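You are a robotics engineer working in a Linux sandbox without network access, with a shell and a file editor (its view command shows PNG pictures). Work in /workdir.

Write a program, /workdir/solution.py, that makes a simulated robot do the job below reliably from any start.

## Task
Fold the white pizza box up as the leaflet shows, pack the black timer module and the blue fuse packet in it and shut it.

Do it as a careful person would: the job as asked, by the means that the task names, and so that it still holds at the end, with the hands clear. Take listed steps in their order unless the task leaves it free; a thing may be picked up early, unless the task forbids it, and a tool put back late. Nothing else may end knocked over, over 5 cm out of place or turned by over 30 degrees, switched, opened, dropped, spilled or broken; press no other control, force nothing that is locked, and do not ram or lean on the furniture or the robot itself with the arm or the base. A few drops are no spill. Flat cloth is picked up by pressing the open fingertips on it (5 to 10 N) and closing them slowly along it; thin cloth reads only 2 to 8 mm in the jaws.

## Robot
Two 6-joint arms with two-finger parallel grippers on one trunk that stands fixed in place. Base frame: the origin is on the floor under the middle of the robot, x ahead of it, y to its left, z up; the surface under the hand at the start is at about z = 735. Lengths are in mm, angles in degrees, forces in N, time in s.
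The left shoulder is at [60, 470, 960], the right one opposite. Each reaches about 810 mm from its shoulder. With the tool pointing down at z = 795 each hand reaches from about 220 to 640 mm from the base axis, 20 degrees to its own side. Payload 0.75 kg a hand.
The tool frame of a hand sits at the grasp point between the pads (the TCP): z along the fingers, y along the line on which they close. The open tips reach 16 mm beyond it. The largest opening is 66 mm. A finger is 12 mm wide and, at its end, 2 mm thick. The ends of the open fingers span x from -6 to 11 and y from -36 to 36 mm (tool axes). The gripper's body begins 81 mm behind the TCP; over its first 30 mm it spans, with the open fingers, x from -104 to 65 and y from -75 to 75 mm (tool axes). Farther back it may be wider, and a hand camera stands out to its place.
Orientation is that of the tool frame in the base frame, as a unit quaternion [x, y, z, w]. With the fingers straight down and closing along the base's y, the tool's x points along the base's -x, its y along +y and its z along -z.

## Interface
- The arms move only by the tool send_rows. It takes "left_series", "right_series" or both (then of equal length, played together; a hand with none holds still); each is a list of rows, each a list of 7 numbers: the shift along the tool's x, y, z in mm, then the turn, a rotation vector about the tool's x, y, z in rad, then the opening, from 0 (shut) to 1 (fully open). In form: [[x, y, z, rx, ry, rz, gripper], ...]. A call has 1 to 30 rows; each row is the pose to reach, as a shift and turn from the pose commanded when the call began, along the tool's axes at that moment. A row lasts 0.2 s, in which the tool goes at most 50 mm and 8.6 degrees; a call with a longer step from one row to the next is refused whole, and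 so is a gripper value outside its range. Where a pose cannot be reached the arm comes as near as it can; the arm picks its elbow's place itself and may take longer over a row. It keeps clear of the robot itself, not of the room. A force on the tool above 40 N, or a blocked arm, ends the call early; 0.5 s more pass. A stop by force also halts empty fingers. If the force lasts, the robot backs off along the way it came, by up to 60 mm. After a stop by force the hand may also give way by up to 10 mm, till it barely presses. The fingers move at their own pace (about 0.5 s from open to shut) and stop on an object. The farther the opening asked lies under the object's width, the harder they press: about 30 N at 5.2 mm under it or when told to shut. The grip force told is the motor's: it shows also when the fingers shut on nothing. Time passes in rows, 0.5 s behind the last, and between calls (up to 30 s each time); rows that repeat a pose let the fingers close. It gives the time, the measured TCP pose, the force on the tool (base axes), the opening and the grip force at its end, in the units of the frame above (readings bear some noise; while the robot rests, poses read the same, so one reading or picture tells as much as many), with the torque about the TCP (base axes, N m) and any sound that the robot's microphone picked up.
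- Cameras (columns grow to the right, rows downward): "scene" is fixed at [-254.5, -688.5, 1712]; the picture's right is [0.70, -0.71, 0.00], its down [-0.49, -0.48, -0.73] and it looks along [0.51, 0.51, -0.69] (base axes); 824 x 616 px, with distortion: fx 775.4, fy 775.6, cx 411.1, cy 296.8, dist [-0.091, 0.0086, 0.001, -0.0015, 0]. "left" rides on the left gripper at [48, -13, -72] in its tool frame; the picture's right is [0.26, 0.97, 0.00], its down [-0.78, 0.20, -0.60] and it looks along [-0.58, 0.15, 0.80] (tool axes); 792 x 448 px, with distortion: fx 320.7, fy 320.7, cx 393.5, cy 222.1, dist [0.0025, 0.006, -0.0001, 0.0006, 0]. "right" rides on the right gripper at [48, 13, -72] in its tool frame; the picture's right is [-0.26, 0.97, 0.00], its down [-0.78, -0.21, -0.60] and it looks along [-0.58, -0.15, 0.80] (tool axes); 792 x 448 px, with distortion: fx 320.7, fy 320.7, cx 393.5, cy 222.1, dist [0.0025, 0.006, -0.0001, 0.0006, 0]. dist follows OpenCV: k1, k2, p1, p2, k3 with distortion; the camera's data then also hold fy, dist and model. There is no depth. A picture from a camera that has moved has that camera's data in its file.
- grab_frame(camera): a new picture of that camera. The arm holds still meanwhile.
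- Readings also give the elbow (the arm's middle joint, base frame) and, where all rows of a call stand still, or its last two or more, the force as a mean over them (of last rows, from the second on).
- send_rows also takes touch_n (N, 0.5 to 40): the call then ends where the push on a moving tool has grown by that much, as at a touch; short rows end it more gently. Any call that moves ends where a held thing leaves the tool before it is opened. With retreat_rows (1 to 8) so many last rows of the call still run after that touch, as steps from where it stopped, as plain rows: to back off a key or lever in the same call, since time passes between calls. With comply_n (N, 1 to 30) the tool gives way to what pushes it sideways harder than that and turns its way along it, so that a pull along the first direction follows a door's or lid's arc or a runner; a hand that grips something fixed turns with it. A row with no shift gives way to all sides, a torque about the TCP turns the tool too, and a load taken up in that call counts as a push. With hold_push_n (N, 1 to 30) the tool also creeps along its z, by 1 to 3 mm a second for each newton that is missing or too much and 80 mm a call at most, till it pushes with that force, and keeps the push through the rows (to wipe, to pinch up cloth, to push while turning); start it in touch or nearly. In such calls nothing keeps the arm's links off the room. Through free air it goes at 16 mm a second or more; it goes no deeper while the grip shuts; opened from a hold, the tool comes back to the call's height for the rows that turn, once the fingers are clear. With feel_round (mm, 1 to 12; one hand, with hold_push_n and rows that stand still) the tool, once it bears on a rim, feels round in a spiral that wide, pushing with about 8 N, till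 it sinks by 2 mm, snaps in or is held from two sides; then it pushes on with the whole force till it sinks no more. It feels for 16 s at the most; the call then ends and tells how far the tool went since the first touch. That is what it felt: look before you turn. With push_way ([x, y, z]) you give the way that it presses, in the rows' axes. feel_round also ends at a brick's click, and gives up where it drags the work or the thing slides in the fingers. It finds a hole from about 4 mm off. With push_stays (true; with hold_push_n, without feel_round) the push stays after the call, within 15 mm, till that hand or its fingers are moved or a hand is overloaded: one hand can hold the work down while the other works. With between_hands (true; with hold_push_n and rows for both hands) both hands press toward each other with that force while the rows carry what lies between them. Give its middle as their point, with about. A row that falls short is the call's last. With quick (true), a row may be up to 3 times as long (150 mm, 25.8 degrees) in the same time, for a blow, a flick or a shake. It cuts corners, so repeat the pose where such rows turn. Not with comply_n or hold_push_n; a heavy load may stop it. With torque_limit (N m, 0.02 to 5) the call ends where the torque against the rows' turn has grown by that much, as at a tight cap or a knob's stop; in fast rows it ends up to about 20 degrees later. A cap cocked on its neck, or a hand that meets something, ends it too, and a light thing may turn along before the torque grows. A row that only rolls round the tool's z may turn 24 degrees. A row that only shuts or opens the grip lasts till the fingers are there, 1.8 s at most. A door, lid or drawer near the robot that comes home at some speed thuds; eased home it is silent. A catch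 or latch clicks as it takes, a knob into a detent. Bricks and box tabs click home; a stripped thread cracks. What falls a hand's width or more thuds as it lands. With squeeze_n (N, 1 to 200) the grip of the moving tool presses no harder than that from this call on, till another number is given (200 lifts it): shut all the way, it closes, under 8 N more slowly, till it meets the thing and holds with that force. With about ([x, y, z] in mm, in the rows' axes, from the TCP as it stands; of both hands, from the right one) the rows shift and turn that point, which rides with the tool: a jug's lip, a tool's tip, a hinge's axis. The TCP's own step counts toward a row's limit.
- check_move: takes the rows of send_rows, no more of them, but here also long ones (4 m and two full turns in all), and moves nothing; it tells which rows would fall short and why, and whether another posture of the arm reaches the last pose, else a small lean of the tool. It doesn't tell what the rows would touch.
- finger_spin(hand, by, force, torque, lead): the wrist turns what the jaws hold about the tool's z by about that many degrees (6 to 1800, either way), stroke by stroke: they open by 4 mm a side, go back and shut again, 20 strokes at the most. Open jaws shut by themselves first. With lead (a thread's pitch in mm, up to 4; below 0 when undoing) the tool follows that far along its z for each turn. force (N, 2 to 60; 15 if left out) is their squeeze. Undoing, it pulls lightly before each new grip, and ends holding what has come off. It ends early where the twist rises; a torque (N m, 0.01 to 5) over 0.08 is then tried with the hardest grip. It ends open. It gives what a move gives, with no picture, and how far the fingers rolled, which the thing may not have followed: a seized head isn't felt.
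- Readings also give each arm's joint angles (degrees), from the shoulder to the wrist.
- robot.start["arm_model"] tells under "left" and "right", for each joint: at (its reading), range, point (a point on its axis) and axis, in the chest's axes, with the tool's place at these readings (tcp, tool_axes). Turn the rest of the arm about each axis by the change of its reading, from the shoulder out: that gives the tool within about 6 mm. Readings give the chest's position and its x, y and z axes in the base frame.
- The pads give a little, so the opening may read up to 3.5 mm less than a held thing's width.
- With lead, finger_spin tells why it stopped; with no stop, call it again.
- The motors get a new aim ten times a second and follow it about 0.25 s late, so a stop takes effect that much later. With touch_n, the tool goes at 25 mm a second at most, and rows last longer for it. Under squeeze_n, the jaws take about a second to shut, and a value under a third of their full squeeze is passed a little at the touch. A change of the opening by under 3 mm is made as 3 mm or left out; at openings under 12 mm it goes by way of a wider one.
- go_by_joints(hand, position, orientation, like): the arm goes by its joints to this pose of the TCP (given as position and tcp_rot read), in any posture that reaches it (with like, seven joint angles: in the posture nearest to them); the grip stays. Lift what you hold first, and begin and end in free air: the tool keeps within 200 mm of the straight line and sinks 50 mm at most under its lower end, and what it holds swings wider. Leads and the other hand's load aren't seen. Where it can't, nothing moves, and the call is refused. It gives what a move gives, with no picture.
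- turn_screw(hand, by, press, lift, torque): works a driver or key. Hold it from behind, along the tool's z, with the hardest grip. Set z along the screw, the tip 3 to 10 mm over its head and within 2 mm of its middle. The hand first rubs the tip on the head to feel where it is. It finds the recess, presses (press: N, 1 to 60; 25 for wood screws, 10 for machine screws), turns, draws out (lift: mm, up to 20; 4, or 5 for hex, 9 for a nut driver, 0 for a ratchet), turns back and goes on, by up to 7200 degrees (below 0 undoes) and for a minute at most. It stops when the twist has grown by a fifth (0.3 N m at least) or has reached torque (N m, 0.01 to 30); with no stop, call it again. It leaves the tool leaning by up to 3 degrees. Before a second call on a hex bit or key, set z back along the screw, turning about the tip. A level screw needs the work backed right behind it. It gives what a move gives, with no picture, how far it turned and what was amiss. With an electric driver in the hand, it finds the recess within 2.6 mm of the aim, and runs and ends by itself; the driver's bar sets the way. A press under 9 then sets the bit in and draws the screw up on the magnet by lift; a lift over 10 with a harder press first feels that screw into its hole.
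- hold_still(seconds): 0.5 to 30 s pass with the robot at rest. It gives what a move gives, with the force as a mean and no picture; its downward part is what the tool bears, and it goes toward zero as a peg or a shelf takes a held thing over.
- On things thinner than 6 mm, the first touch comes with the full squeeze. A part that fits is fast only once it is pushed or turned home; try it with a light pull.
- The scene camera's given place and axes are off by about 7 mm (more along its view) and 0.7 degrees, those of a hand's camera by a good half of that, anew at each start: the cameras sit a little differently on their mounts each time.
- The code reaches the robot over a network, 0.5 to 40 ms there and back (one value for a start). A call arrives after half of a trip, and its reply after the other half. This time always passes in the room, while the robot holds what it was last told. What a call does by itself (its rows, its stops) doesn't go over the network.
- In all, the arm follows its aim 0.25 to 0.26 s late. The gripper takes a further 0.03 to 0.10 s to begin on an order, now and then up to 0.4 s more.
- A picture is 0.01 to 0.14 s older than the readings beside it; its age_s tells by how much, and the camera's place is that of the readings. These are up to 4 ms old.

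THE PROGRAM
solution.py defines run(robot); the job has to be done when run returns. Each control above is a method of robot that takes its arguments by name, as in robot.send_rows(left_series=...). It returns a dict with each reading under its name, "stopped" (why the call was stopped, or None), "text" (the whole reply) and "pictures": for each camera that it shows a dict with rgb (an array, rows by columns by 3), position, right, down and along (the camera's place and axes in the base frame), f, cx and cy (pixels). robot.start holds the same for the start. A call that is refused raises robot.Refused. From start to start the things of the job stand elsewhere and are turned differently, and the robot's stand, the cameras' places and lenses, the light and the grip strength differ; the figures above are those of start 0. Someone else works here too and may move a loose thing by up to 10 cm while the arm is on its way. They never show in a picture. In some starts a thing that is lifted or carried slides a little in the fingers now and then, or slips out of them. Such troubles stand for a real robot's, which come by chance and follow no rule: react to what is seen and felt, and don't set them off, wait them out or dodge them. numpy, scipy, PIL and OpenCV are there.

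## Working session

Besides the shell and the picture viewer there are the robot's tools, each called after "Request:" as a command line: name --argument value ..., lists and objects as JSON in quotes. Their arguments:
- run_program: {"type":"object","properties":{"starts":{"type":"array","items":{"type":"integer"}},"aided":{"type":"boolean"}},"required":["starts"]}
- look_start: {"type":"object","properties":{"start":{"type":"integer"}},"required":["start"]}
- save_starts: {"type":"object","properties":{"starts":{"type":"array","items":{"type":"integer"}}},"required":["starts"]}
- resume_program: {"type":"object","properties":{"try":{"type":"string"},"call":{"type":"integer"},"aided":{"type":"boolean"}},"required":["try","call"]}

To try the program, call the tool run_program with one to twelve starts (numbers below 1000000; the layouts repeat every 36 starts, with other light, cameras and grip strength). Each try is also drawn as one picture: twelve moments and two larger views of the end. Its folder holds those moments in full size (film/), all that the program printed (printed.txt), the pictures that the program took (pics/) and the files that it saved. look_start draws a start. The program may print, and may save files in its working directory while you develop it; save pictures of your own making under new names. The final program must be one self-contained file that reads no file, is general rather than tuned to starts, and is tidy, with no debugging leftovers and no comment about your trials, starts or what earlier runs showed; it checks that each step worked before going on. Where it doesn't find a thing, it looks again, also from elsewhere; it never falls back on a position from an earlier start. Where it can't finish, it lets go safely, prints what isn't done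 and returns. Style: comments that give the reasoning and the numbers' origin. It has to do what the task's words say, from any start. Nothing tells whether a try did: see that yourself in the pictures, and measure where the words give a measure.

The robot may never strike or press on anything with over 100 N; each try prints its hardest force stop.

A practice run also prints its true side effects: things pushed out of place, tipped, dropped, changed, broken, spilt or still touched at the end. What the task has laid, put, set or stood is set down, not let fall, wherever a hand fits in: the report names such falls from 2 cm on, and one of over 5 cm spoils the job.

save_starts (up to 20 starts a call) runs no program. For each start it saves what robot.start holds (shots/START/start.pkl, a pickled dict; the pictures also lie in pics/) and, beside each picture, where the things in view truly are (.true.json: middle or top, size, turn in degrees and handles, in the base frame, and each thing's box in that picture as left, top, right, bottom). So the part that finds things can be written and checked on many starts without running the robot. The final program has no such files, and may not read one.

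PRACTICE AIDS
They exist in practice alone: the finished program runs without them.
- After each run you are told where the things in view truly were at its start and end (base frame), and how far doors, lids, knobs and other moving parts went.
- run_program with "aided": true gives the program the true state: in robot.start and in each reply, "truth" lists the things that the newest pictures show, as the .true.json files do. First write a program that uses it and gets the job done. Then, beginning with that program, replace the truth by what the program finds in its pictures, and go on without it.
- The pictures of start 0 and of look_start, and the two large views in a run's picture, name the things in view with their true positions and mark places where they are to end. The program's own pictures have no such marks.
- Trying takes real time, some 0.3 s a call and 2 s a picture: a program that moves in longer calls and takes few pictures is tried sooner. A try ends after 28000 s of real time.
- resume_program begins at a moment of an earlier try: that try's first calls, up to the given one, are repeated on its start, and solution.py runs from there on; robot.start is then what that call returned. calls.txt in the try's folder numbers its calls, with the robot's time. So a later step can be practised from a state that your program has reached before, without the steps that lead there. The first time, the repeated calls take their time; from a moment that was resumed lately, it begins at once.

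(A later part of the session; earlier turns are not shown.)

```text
truly, at the start (base frame, mm): white pizza box middle [427.0, 66.0, 736.0], turned 5.0 degrees; black timer module middle [414.0, -325.0, 752.0], turned 161.0 degrees; white pizza box inside top [427.0, 67.0, 738.0], turned 5.0 degrees; blue fuse packet middle [440.0, -249.0, 752.0], turned 161.0 degrees; white pizza box left side middle [314.0, 56.0, 736.0], turned to 0.0 degrees (shut 90.0, open 0.0); white pizza box left back ear middle [308.0, 139.0, 736.0], turned to 0.0 degrees (shut 90.0, open 0.0); small goods board middle [429.0, -282.0, 739.0], turned 161.0 degrees; white pizza box back wall middle [420.0, 149.0, 736.0], turned to -0.0 degrees (shut 90.0, open 0.0); white pizza box left front ear middle [321.0, -29.0, 736.0], turned to -0.0 degrees (shut 90.0, open 0.0); white pizza box left lid wing middle [311.0, 221.0, 736.0], turned to 0.0 degrees (shut 90.0, open 0.0); white pizza box front wall middle [434.0, -17.0, 736.0], turned to -0.0 degrees (shut 90.0, open 0.0); white pizza box lid middle [414.0, 226.0, 736.0], turned to -0.0 degrees (shut 90.0, open 0.0); white pizza box wall top middle [436.0, -42.0, 736.0], turned to -0.0 degrees (shut 90.0, open 0.0); white pizza box inner wall middle [438.0, -66.0, 736.0], turned to 0.0 degrees (shut 90.0, open 0.0); white pizza box right side middle [540.0, 75.0, 736.0], turned to 0.0 degrees (shut 90.0, open 0.0); white pizza box right back ear middle [533.0, 157.0, 736.0], turned to 0.0 degrees (shut 90.0, open 0.0)
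truly, at the end (base frame, mm): white pizza box middle [343.0, -43.0, 736.0], turned -22.0 degrees; white pizza box inside top [344.0, -42.0, 738.0], turned -22.0 degrees; white pizza box wall top middle [321.0, -98.0, 780.0], turned to 83.4 degrees (shut 90.0, open 0.0); white pizza box front wall middle [320.0, -101.0, 758.0], turned to 89.3 degrees (shut 90.0, open 0.0); white pizza box inner wall middle [323.0, -94.0, 759.0], turned to 95.6 degrees (shut 90.0, open 0.0); white pizza box lid flap middle [325.0, -90.0, 756.0], turned to 83.5 degrees (shut 90.0, open 0.0); white pizza box lid middle [346.0, -37.0, 776.0], turned to 96.0 degrees (shut 90.0, open 0.0); white pizza box left front ear middle [262.0, -74.0, 758.0], turned to 89.6 degrees (shut 90.0, open 0.0); white pizza box left lid wing middle [266.0, -7.0, 760.0], turned to 95.6 degrees (shut 90.0, open 0.0); white pizza box left side middle [258.0, -9.0, 758.0], turned to 90.6 degrees (shut 90.0, open 0.0); white pizza box right lid wing middle [424.0, -69.0, 761.0], turned to 99.4 degrees (shut 90.0, open 0.0); white pizza box right side middle [428.0, -77.0, 758.0], turned to 89.7 degrees (shut 90.0, open 0.0); white pizza box back wall middle [366.0, 15.0, 758.0], turned to 87.3 degrees (shut 90.0, open 0.0); small goods board middle [430.0, -299.0, 739.0], turned 167.0 degrees
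truly, parts that move: white pizza box left side turns from 90 (shut) to 0 (open) degrees: 0 at the start, 0 to 142.3 on the way, 90.6 at the end; white pizza box left back ear turns from 90 (shut) to 0 (open) degrees: 0 at the start, -18.3 to 153.6 on the way, 89.4 at the end; white pizza box back wall turns from 90 (shut) to 0 (open) degrees: -0 at the start, -5.5 to 90.6 on the way, 87.3 at the end; white pizza box left front ear turns from 90 (shut) to 0 (open) degrees: -0 at the start, -18.4 to 144.9 on the way, 89.6 at the end; white pizza box left lid wing turns from 90 (shut) to 0 (open) degrees: 0 at the start, 0 to 162.4 on the way, 95.6 at the end; white pizza box front wall turns from 90 (shut) to 0 (open) degrees: -0 at the start, -0.1 to 91.9 on the way, 89.3 at the end; white pizza box lid turns from 90 (shut) to 0 (open) degrees: -0 at the start, -0.3 to 96 on the way, 96 at the end; white pizza box wall top turns from 90 (shut) to 0 (open) degrees: -0 at the start, -0.1 to 83.7 on the way, 83.4 at the end

start 62: the program ran to its end; ended at 812 s after 372 calls; force stops 7, the hardest at 64 N; side effects: none; picture: runs/053_start62/film.png
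truly, at the start (base frame, mm): white pizza box middle [444.0, 46.0, 736.0], turned 22.0 degrees; black timer module middle [426.0, -235.0, 752.0], turned -100.0 degrees; white pizza box inside top [444.0, 48.0, 738.0], turned 22.0 degrees; blue fuse packet middle [347.0, -221.0, 752.0], turned -100.0 degrees; small goods board middle [381.0, -227.0, 739.0], turned -100.0 degrees; white pizza box left back ear middle [308.0, 80.0, 736.0], turned to 0.0 degrees (shut 90.0, open 0.0); white pizza box left side middle [340.0, 3.0, 736.0], turned to 0.0 degrees (shut 90.0, open 0.0); white pizza box back wall middle [413.0, 123.0, 736.0], turned to -0.0 degrees (shut 90.0, open 0.0); white pizza box left lid wing middle [287.0, 159.0, 736.0], turned to 0.0 degrees (shut 90.0, open 0.0); white pizza box lid middle [383.0, 196.0, 736.0], turned to -0.0 degrees (shut 90.0, open 0.0); white pizza box left front ear middle [372.0, -76.0, 736.0], turned to -0.0 degrees (shut 90.0, open 0.0); white pizza box front wall middle [476.0, -31.0, 736.0], turned to -0.0 degrees (shut 90.0, open 0.0); white pizza box lid flap middle [355.0, 264.0, 736.0], turned to 0.0 degrees (shut 90.0, open 0.0); white pizza box inner wall middle [495.0, -76.0, 736.0], turned to 0.0 degrees (shut 90.0, open 0.0); white pizza box wall top middle [485.0, -54.0, 736.0], turned to -0.0 degrees (shut 90.0, open 0.0); white pizza box right back ear middle [517.0, 166.0, 736.0], turned to 0.0 degrees (shut 90.0, open 0.0)
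truly, at the end (base frame, mm): white pizza box middle [395.0, 79.0, 737.0], turned -130.0 degrees; black timer module middle [426.0, -235.0, 752.0], turned -100.0 degrees; white pizza box inside top [396.0, 78.0, 738.0], turned -130.0 degrees; blue fuse packet middle [347.0, -221.0, 752.0], turned -100.0 degrees; white pizza box inner wall middle [295.0, 164.0, 753.0], turned to -0.1 degrees (shut 90.0, open 0.0); white pizza box wall top middle [313.0, 149.0, 747.0], turned to 0.5 degrees (shut 90.0, open 0.0); white pizza box left front ear middle [392.0, 168.0, 760.0], turned to 86.5 degrees (shut 90.0, open 0.0); white pizza box right back ear middle [396.0, -15.0, 761.0], turned to 81.3 degrees (shut 90.0, open 0.0); white pizza box right lid wing middle [453.0, -105.0, 737.0], turned to 1.4 degrees (shut 90.0, open 0.0); white pizza box front wall middle [332.0, 133.0, 741.0], turned to 13.0 degrees (shut 90.0, open 0.0); white pizza box right front ear middle [305.0, 67.0, 761.0], turned to 84.9 degrees (shut 90.0, open 0.0); small goods board middle [381.0, -227.0, 739.0], turned -100.0 degrees; white pizza box right side middle [333.0, 7.0, 758.0], turned to 82.3 degrees (shut 90.0, open 0.0); white pizza box left side middle [455.0, 150.0, 758.0], turned to 85.3 degrees (shut 90.0, open 0.0); white pizza box lid middle [517.0, -25.0, 737.0], turned to 0.0 degrees (shut 90.0, open 0.0); white pizza box back wall middle [458.0, 25.0, 737.0], turned to -0.1 degrees (shut 90.0, open 0.0)
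truly, parts that move: white pizza box left back ear turns from 90 (shut) to 0 (open) degrees: 0 at the start, -22.8 to 152.7 on the way, 88.4 at the end; white pizza box left side turns from 90 (shut) to 0 (open) degrees: 0 at the start, 0 to 144.1 on the way, 85.3 at the end; white pizza box back wall turns from 90 (shut) to 0 (open) degrees: -0 at the start, -0.6 to 13.4 on the way, -0.1 at the end; white pizza box left lid wing turns from 90 (shut) to 0 (open) degrees: 0 at the start, 0 to 8.9 on the way, 1.3 at the end; white pizza box lid turns from 90 (shut) to 0 (open) degrees: -0 at the start, -0 to 0.6 on the way, 0 at the end; white pizza box left front ear turns from 90 (shut) to 0 (open) degrees: -0 at the start, -22.8 to 146.5 on the way, 86.5 at the end; white pizza box front wall turns from 90 (shut) to 0 (open) degrees: -0 at the start, -0.1 to 34.2 on the way, 13 at the end; white pizza box lid flap turns from 90 (shut) to 0 (open) degrees: 0 at the start, 0 to 0.2 on the way, 0.1 at the end
        ~~~~~~~~^^^^^^^^^^^^^^^^^^^^^^^^^^^^^^^^
  File "solution.py", line 2128, in finish
    raise Trouble(f'this step did not work: {step}')
<run_path>.Trouble: this step did not work: roll front
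```

```bash
cd /workdir; ls; ./sum.py 053 2>&1 | head -150; cat exp.py
```

```text
__pycache__
ana.py
cam.py
dry.py
exp.py
fit0.py
fit1.py
fit2.py
fit3.py
geo0.py
gv.py
idk.py
idk2.py
idk3.py
idk4.py
kin.py
lg.sh
lib.py
lib0.py
log.txt
mk.sh
mont.py
pics
py
rec.pkl
rec.py
res.py
runs
shots
sl.sh
solution.py
src
src_041
src_044
src_048
src_049
src_051
src_052
start0
sum.py
tmp
top.py
true_poses.npy
== start51 @441,29,-2 S>412,18,-28(miss 13/81) S>394,17,-53(miss 23/87) S>391,16,-84(miss 18/94) S>385,15,-98 liftsi-[18r]=14 liftsi+[19l]=14 !!box belief [45.5 12.5 -2.1]!! !!the box is no longer where it was!! foldsi-[9l]=20 foldsi-[7l]=86 foldsi+[10r]=84(s86,84) fe+[3r]=85 fe-[6l]=85 be-[4l]=88 !!box belief [-34.1 -42.4   1.9]!! !!the box is no longer where it was!! be+[8r]=0 be+[8r]=88 tipfr[5r]=17(s86,82) D>403,80,-129 rollfr[0l]=51/52/46(moved 24)#268 D>385,59,-119 <click, click> rollfr[2l]=89/88/92#305 D>381,119,-169 D>379,121,171 tipfl[11l]=18 foldfl[4r]=52 tipwi-[4l]=16 D>383,122,-170 tipwi+[13l]=17 foldwi+[7r]=99 D>362,77,160 foldwi-[10r]=99 D>338,79,171 raisba[10r]=44/0/52/99/99#465 D>342,58,171 D>340,40,171 D>343,18,160 !!drop at 12 27 [ 483.1 -157.2  806.3]!! !!injected drop!! pack[8r]=#524 nofind nofind !!drop at 5 19 [491.6 -84.4 782.3]!! !!injected drop!! pack[6r]=#546 pack[4r]=#574 {#574 LOST} !!the box was not seen!! @342,18,160 pack[11r]=#599 !!INJECT tuck 2!! shutli[14r]=50/34/48/99/99(moved 35)#617 shutli[11r]=87/96/83/98/98#646 @361,45,161 | stage 8 done, robot 1502 s, real 1994 s
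== start52 @470,54,-24 S>453,57,-44(miss 20/71) S>416,38,-64(miss 22/85) S>385,13,-95(miss 15/99) liftsi-[17r]=0 liftsi-[16r]=13 liftsi+[20l]=14 foldsi-[10l]=85 foldsi+[9r]=82(s85,82) fe+[4r]=85 fe-[5l]=85 be-[6l]=88 be+[8r]=87 tipfr[4r]=18(s85,82) D>420,-0,-60 <click, click> rollfr[-1r]=89/87/92#268 D>422,-39,-10 D>380,-72,10 tipfl[6r]=17 foldfl[5l]=53 D>361,-61,-10 !!box belief [ 28.5 -44.9   0.5]!! !!the box is no longer where it was!! tipwi-[10r]=0 tipwi-[8r]=18 tipwi+[6r]=12 D>382,-60,19 foldwi+[8l]=99 D>484,20,80 foldwi-[8r]=91 D>402,19,20 D>362,-18,0 raisba[9l]=45/4/53/91/99#471 !!box belief [  2.9 -48.8   7.7]!! !!drop at 9 18 [ 356.4 -177.7  794.5]!! !!injected drop!! pack[10r]=#491 nofind pack[9r]=#520 D>338,-39,-11 !!drop at 19 21 [387.2 -60.4 795.4]!! !!injected drop!! pack[11r]=#553 pack[9r]=#581 !!INJECT tuck 2!! shutli[17l]=61/33/51/91/99(moved 29)#600 {#600 [-0.1 -0.3 0.6] to-3 in+4 fl+18 213/238 2.9s BAD} shutli[12l]=87/96/84/90/97#631 @349,-69,-10 | stage 8 done, robot 1392 s, real 1842 s
== start54 @336,37,-23 S>384,16,-46(miss 12/83) S>385,-22,-76(miss 11/92) liftsi-[16r]=14 liftsi+[15l]=14 foldsi-[11l]=83 foldsi+[7r]=85(s83,85) fe+[5r]=85 D>380,-40,-89 fe-[10l]=85 be-[3l]=87 be+[12r]=88 tipfr[7r]=18(s79,85) D>381,-25,-50 <click, click> rollfr[1r]=89/85/94#255 D>381,-101,10 tipfl[12r]=0(moved 30) tipfl[10r]=18 foldfl[9l]=52 D>360,-78,-20 !!box belief [-10.  -54.8   7.7]!! !!the box is no longer where it was!! tipwi-[15r]=0 tipwi-[13r]=18 tipwi+[4r]=12 D>301,60,-110 foldwi+[6r]=89 foldwi-[3l]=103 foldwi+[4r]=102 D>320,-81,-0 !!row 27 (row 27: the arm would meet the other arm; short by 3.0 mm and 0.0 d!! raisba[10l]=32/5/52/103/102#446 !!box belief [24.4 57.9  1.4]!! !!drop at 17 23 [333.4 -97.8 795.4]!! !!injected drop!! pack[20r]=(moved 83)#463 nofind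 nofind nofind nofind nofind nofind nofind nofind nofind !!the timer module was not found!! pack[7r]=#485 nofind nofind nofind nofind nofind nofind nofind nofind nofind !!the timer module was not found!! pack[5r]=#507 nofind nofind nofind nofind nofind nofind nofind nofind nofind !!the timer module was not found!! pack[4r]=#529 D>321,-59,-10 nofind nofind nofind nofind nofind nofind nofind nofind nofind !!the timer module was not found!! pack[15r]=#564 nofind nofind nofind nofind nofind nofind nofind nofind nofind !!the timer module was not found!! pack[13r]=#588 nofind nofind nofind nofind nofind nofind nofind nofind nofind !!the timer module was not found!! pack[11r]=#612 END <run_path>.Trouble: this step did not work: pack timer module | stage 6 done, robot 1073 s, real 1501 s
== start55 @475,17,-1 S>454,54,-27(miss 17/91) S>416,56,-46(miss 19/80) S>390,37,-67(miss 13/71) S>389,39,-75(miss 15/35) S>385,16,-96(miss 13/65) liftsi-[15r]=4 liftsi-[13r]=15 liftsi+[20l]=14 foldsi-[10l]=85 foldsi+[5r]=82(s85,82) fe+[4r]=85 fe-[5l]=85 be-[6l]=88 be+[7r]=87 !!box belief [-51.   37.3   4.1]!! !!row 20 (row 20: the arm would meet the robot's body; short by 9.0 mm and 0.!! tipfr[4r]=0(s84,82) tipfr[4r]=20(s84,82) D>380,18,-60 D>381,0,-50 <click, click> rollfr[1r]=89/82/97#297 D>380,140,-150 D>380,142,171 tipfl[11l]=18 D>380,140,-170 foldfl[8r]=48 D>460,201,101 tipwi-[9l]=18 D>382,180,-170 tipwi+[15l]=18 foldwi+[7r]=93 D>400,121,150 foldwi-[9r]=98 D>461,60,100 D>461,59,50 D>381,-20,10 D>360,-41,-0 raisba[10l]=46/0/48/98/93#515 !!drop at 14 23 [ 423.7 -125.5  795.4]!! !!injected drop!! pack[13r]=#535 pack[12r]=#564 pack[6r]=#594 !!box belief [-8.6 61.8 -3.4]!! !!the box is no longer where it was!! shutli[18l]=46/0/48/98/93#602 !!INJECT tuck 5!! shutli[12l]=59/36/48/98/93(moved 32)#625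 {#625 [ 0.4 -0.4 -0.1] li+4 fl+50 wi-+17 183/212 6.9s BAD} shutli[5l]=87/96/84/97/92#654 {#654 [ 1.1 -0.2 0. ] wi-+18 229/348 25.1s BAD} @368,-69,-0 {#658 [-0.4 0.2 -0. ] wi-+18 252/345 9.9s BAD} | stage 8 done, robot 1484 s, real 1953 s
== start56 @474,-34,15 S>484,-19,20 S>467,-2,11 S>469,-5,-17(miss 13/77) S>426,20,-44(miss 15/99) S>407,-1,-58 S>386,-22,-78(miss 9/65) liftsi-[12r]=14 !!box belief [ 17.9 -57.8   4.7]!! liftsi+[14l]=0 liftsi+[13l]=14 foldsi-[11l]=82 foldsi+[8r]=84(s82,84) fe+[5r]=84 !!box belief [-34.  -14.8  -0.2]!! !!the box is no longer where it was!! fe-[3l]=0 D>380,-40,-90 fe-[8l]=84 be-[3l]=88 be+[12r]=88 tipfr[7r]=19(s81,84) D>383,-21,-50 <click, click> rollfr[2r]=89/82/97#313 D>379,-103,9 tipfl[11r]=18 foldfl[7l]=55 D>362,-82,-10 tipwi-[11r]=17 tipwi+[6r]=12 D>460,-59,40 D>495,-54,61 foldwi+[14l]=95 foldwi-[4r]=92 D>381,-37,1 raisba[11l]=41/4/55/92/94#490 !!drop at 16 21 [352.8 -94.7 795.4]!! !!injected drop!! pack[11r]=#512 nofind nofind nofind nofind nofind nofind nofind nofind nofind !!the timer module was not found!! pack[10r]=#534 nofind nofind nofind nofind nofind nofind nofind nofind nofind !!the timer module was not found!! pack[9r]=#556 nofind nofind nofind nofind nofind nofind nofind nofind nofind !!the timer module was not found!! pack[9r]=#578 nofind nofind nofind nofind nofind nofind nofind nofind nofind !!the timer module was not found!! pack[9r]=#600 nofind nofind nofind nofind nofind nofind nofind nofind nofind !!the timer module was not found!! pack[8r]=#622 nofind nofind nofind nofind nofind nofind nofind nofind nofind !!the timer module was not found!! pack[8r]=#644 END <run_path>.Trouble: this step did not work: pack timer module | stage 6 done, robot 1138 s, real 1506 s
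== start57 @436,103,33 S>456,89,61(miss 25/98) S>461,51,84(miss 17/88) liftsi-[12l]=12 liftsi+[7r]=14 S>468,60,72(miss 10/36) S>458,48,58(miss 28/66) S>446,36,51 foldsi-[6r]=82 D>421,63,0 D>361,38,-90 foldsi+[10r]=82(s80,82) fe+[12r]=85 D>360,-20,-90 !!the arms would touch!! fe-[10l]=87(moved 22) be-[9l]=88 be+[12r]=89 !!the arms would touch!! tipfr[4l]=16(s82,83) D>358,2,-80 D>379,1,-50 <click, click> rollfr[1r]=89/81/98#315 D>421,0,19 D>479,-36,50 tipfl[12r]=18 foldfl[6l]=52 D>382,-18,-10 D>340,-22,-30 !!box belief [-28.3  34.   -3.6]!! !!the box is no longer where it was!! tipwi-[14r]=0 tipwi-[12r]=17 tipwi+[7r]=12 D>462,-20,40 D>501,-58,60 !!box belief [-4.2 41.6 -0.3]!! !!the box is no longer where it was!! foldwi+[14l]=12 foldwi+[10l]=102 foldwi-[8r]=93 D>442,-18,30 D>367,-38,0 raisba[10l]=44/6/52/93/102#528 pack[13r]=#553 !!drop at 11 19 [ 411.  -137.2  795.4]!! !!injected drop!! pack[5r]=#576 !!the fuse packet is not in the fingers!! pack[4r]=(moved 15)#594 D>341,-34,-8 !!the fuse packet is not in the fingers!! pack[7r]=(moved 15)#624 !!the fuse packet is not in the fingers!! pack[7r]=(moved 12)#644 !!the fuse packet is not in the fingers!! pack[6r]=#664 !!the fuse packet is not in the fingers!! pack[6r]=#684 !!the fuse packet is not in the fingers!! pack[7r]=#703 END <run_path>.Trouble: this step did not work: pack fuse packet | stage 6 done, robot 1217 s, real 1602 s
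== start58 @459,87,-14 S>446,43,-29 S>410,2,-47(miss 12/81) S>385,-19,-60 liftsi-[9r]=13 !!box belief [-47.9  -7.5  -5. ]!! liftsi+[13l]=0 liftsi+[10l]=14 foldsi-[10l]=84 foldsi+[5r]=84(s84,84) fe+[13r]=84 D>402,20,-10 fe-[9r]=84 be-[19l]=88 D>380,121,20 be+[12l]=88 D>382,82,-10 tipfr[11l]=17(s83,84) D>402,21,-20 !!box belief [ 29.7 -26.2  -4.4]!! !!the box is no longer where it was!! rollfr[0r]=17/0/0#272 D>399,20,-20 <click, click> rollfr[-2r]=89/89/90#311 D>419,-79,20 tipfl[12r]=18 !!row 5 (row 5: the arm would meet the robot's body; short by 5.0 mm and 1.0 !! foldfl[7l]=18 {#352 [-0.4 -1.5 -0. ] to-6 in+6 li+3 fl-9 be+-3 wi+-3 225/315 21.1s BAD} tipfl[12r]=20 foldfl[7l]=52 D>380,-60,-30 tipwi-[14r]=18 D>380,119,-140 tipwi+[16l]=18 D>400,158,-170 foldwi+[9r]=94 D>399,121,150 foldwi-[8r]=98 be+[15l]=89 D>402,39,150 raisba[7r]=45/0/52/98/94#533 D>420,-42,130 !!the timer module is not in the fingers!! pack[11r]=#560 nofind pack[9r]=#594 !!drop at 17 23 [ 398.2 -108.7  834.7]!! !!injected drop!! pack[9r]=#615 nofind nofind nofind nofind nofind nofind nofind nofind nofind !!the fuse packet was not found!! pack[7r]=#639 nofind nofind nofind nofind nofind !!row 1 (right hand): 42 N !! pack[5r]=#670 pack[3r]=(moved 15)#702 D>381,23,160 !!INJECT tuck 2!! shutli[12r]=50/32/50/98/94(moved 31)#725 {#725 [-0. -1. -0.1] to-6 in+6 fl+73 234/276 6.3s BAD} shutli[6r]=87/96/84/97/93#760 @396,49,162 | stage 8 done, robot 1691 s, real 2178 s
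== start60 @402,40,-12 S>392,14,-44(miss 20/100) S>387,16,-66(miss 13/66) S>384,12,-95(miss 15/86) liftsi-[17r]=14 liftsi+[20l]=14 foldsi-[10l]=85 foldsi+[9r]=82(s85,82) fe+[5r]=84 fe-[5l]=84 be-[6l]=88 be+[8r]=88 D>380,-1,-110 tipfr[14r]=18(s85,82) D>418,2,-119 !!box belief [53.1 -1.3 -1.6]!! !!the box is no longer where it was!! rollfr[0l]=17/0/0#234 <click, click> rollfr[-3l]=89/88/91#259 D>419,83,-150 D>380,121,180 D>379,120,170 tipfl[12l]=19 foldfl[4r]=51 tipwi-[4l]=18 D>379,121,-170 tipwi+[13l]=18 foldwi+[5r]=99 D>361,82,160 foldwi-[10r]=99 be+[17l]=89 D>459,80,110 D>459,81,50 D>382,-2,9 D>361,-19,0 raisba[11l]=46/0/51/99/98#469 !!box belief [-24.8 -34.3   3.3]!! !!drop at 10 20 [ 360.8 -180.5  779.4]!! !!injected drop!! pack[11r]=#490 pack[9r]=#516 !!drop at 10 25 [ 347.3 -227.9  775. ]!! !!injected drop!! pack[3r]=#537 {#537 [ 0.3 -0.2 0.1] to-5 in+5 be-+7 330/373 0.3s BAD} D>339,-38,-10 pack[9r]=#579 !!INJECT tuck 3!! shutli[17l]=63/33/51/99/98(moved 22)#599 {#599 [-0.7 -0.5 0.4] to-5 in+5 fl+18 185/221 6.2s BAD} shutli[13l]=87/96/84/98/98#628 @342,-59,-10 | stage 8 done, robot 1436 s, real 1853 s
== start61 @421,66,5 S>424,99,34(miss 15/94) S>424,102,39 liftsi-[4l]=10 S>424,64,39 liftsi+[13r]=14 S>424,42,38 foldsi-[7r]=85 D>380,20,-40 foldsi+[4r]=82(s84,82) fe+[5r]=85 D>441,-2,-10 !!box belief [43.6 17.1  3.5]!! !!the box is no longer where it was!! fe-[11r]=-7 fe-[10r]=84 be-[15l]=89 D>376,119,-11 D>359,141,-10 D>342,161,-20 be+[10l]=89 !!box belief [-66.4  10.3  -7.4]!! !!row 13 (row 13: the arm would meet the robot's body; short by 6.0 mm and 0.!! tipfr[4l]=0(s85,83) D>344,137,-20 D>361,119,-20 tipfr[8l]=18(s84,81) D>401,21,-20 <click, click> rollfr[0r]=89/84/95#361 D>399,-80,20 tipfl[14r]=18 foldfl[7l]=50 D>359,-79,-10 tipwi-[12r]=18 tipwi+[7r]=12 D>481,-38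,50 foldwi+[12l]=101 D>482,21,90 D>460,82,119 foldwi-[11r]=97 D>461,75,60 D>379,1,10 D>363,-23,-0 raisba[10l]=44/6/50/97/101#576 !!drop at 13 27 [ 380.2 -211.2  775. ]!! !!injected drop!! pack[11r]=#599 nofind !!drop at 6 19 [ 366.9 -191.7  775. ]!! !!injected drop!! pack[10r]=#623 nofind nofind nofind !!the box is no longer where it was!! pack[9r]=(moved 47)#660 nofind pack[5r]=#691 D>360,-1,-9 D>339,-18,-20 pack[10r]=#742 !!INJECT tuck 5!! shutli[16l]=50/35/50/97/101(moved 24)#762 {#762 [ 0.1 -0.3 -0.1] li+3 fl+11 227/298 15.4s BAD} shutli[12l]=87/96/84/96/99#793 @337,-43,-22 | stage 8 done, robot 1776 s, real 2212 s
== start62 @450,46,22 S>476,37,-2(miss 27/81) S>473,38,-35(miss 19/98) S>453,36,-54(miss 20/71) S>437,38,-72(miss 27/74) S>391,17,-95(miss 17/92) liftsi-[16r]=12 liftsi+[20l]=14 foldsi-[9l]=85 foldsi+[9r]=82(s85,82) fe+[4r]=85 fe-[3l]=85 be-[6l]=88 be+[5r]=88 tipfr[4r]=12(s86,82) D>402,80,-130 !!row 1 (left hand): 47 N !! rollfr[1l]=12/0/0#253 !!row 4 (left hand): 51 N !! rollfr[-2l]=13/0/0#270 !!row 3 (left hand): 50 N !! rollfr[-2l]=13/0/0#285 D>398,83,-131 !!row 2 (left hand): 64 N !! rollfr[-5l]=13/0/0#314 !!row 1 (left hand): 47 N !! rollfr[-6l]=13/0/0#330 !!row 1 (left hand): 51 N !! rollfr[-8l]=13/0/0#344 !!row 1 (left hand): 40 N !! rollfr[-7l]=13/0/0#358 D>400,79,-131 END <run_path>.Trouble: this step did not work: roll front | stage 2 done, robot 470 s, real 650 s

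# ---------------- injected troubles (practice only)
import random
_INJ={}
def _rng(self): 
    if 'r' not in _INJ: _INJ['r']=random.Random(int(STATE['place'][0]*1000))
    return _INJ['r']
def _once(k):
    first=k not in _INJ;_INJ[k]=1;return first
# 1. the box is not where it is believed to be
_perform=Step.perform
def perform(self,eyes,*a):
    r=_rng(self);_INJ.setdefault('when',r.sample(['lift side+','fold side-','ear front ear-','ear back ear+','tip front','roll front','fold flap','tip wing-','fold wing+','raise back','pack timer module','shut lid'],2))
    if str(self) in _INJ['when'] and _once('box'+str(self)):
        ang=r.uniform(0,360);d=r.uniform(30,70);m=np.array([d*cosd(ang),d*sind(ang),r.uniform(-8,8)]);print('Trying INJECT box belief',m)
        eyes.box=eyes.box.but(place=eyes.box.place+m)
    _perform(self,eyes,*a)
Step.perform=perform
# 2. a good slips out on its way
_play=Bot.play
def play(self,paths,**o):
    if self.laden and len(paths)==1 and len(paths[0])>12 and _rng(self).random()<.6 and _INJ.get('drops',0)<2:
        _INJ['drops']=_INJ.get('drops',0)+1;p=paths[0];k=_rng(self).randrange(5,len(p)+1);print('Trying INJECT drop at',k,len(p),p[k-1].point)
        self.laden=False;_play(self,[Path(p.arm).through(p[:k])]);_play(self,[Path(p.arm).by(0,3,width=60)]);_play(self,[Path(p.arm).by(0,1,width=60)]);self.laden=True
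        raise Trouble('injected drop')
    _play(self,paths,**o)
Bot.play=play
# 3. the tuck fails once
_steer=Shut.steer
def steer(self,goals,within,rounds):
    _INJ['n']=_INJ.get('n',0)+1;_INJ.setdefault('stop',_rng(self).choice([2,3,4,5,6]))
    if _INJ['n']==_INJ['stop']: raise Trouble('INJECT tuck %d'%_INJ['n'])
    return _steer(self,goals,within,rounds)
Shut.steer=steer
```

```bash
cd /workdir; wc -l src/*.py
```

```text
    82 src/a_math.py
   374 src/b_arm.py
   139 src/c_box.py
   275 src/d_vision.py
   335 src/e_room.py
   147 src/f_plan.py
   687 src/g_steps.py
   114 src/j_job.py
    98 src/z_debug.py
  2251 total
```

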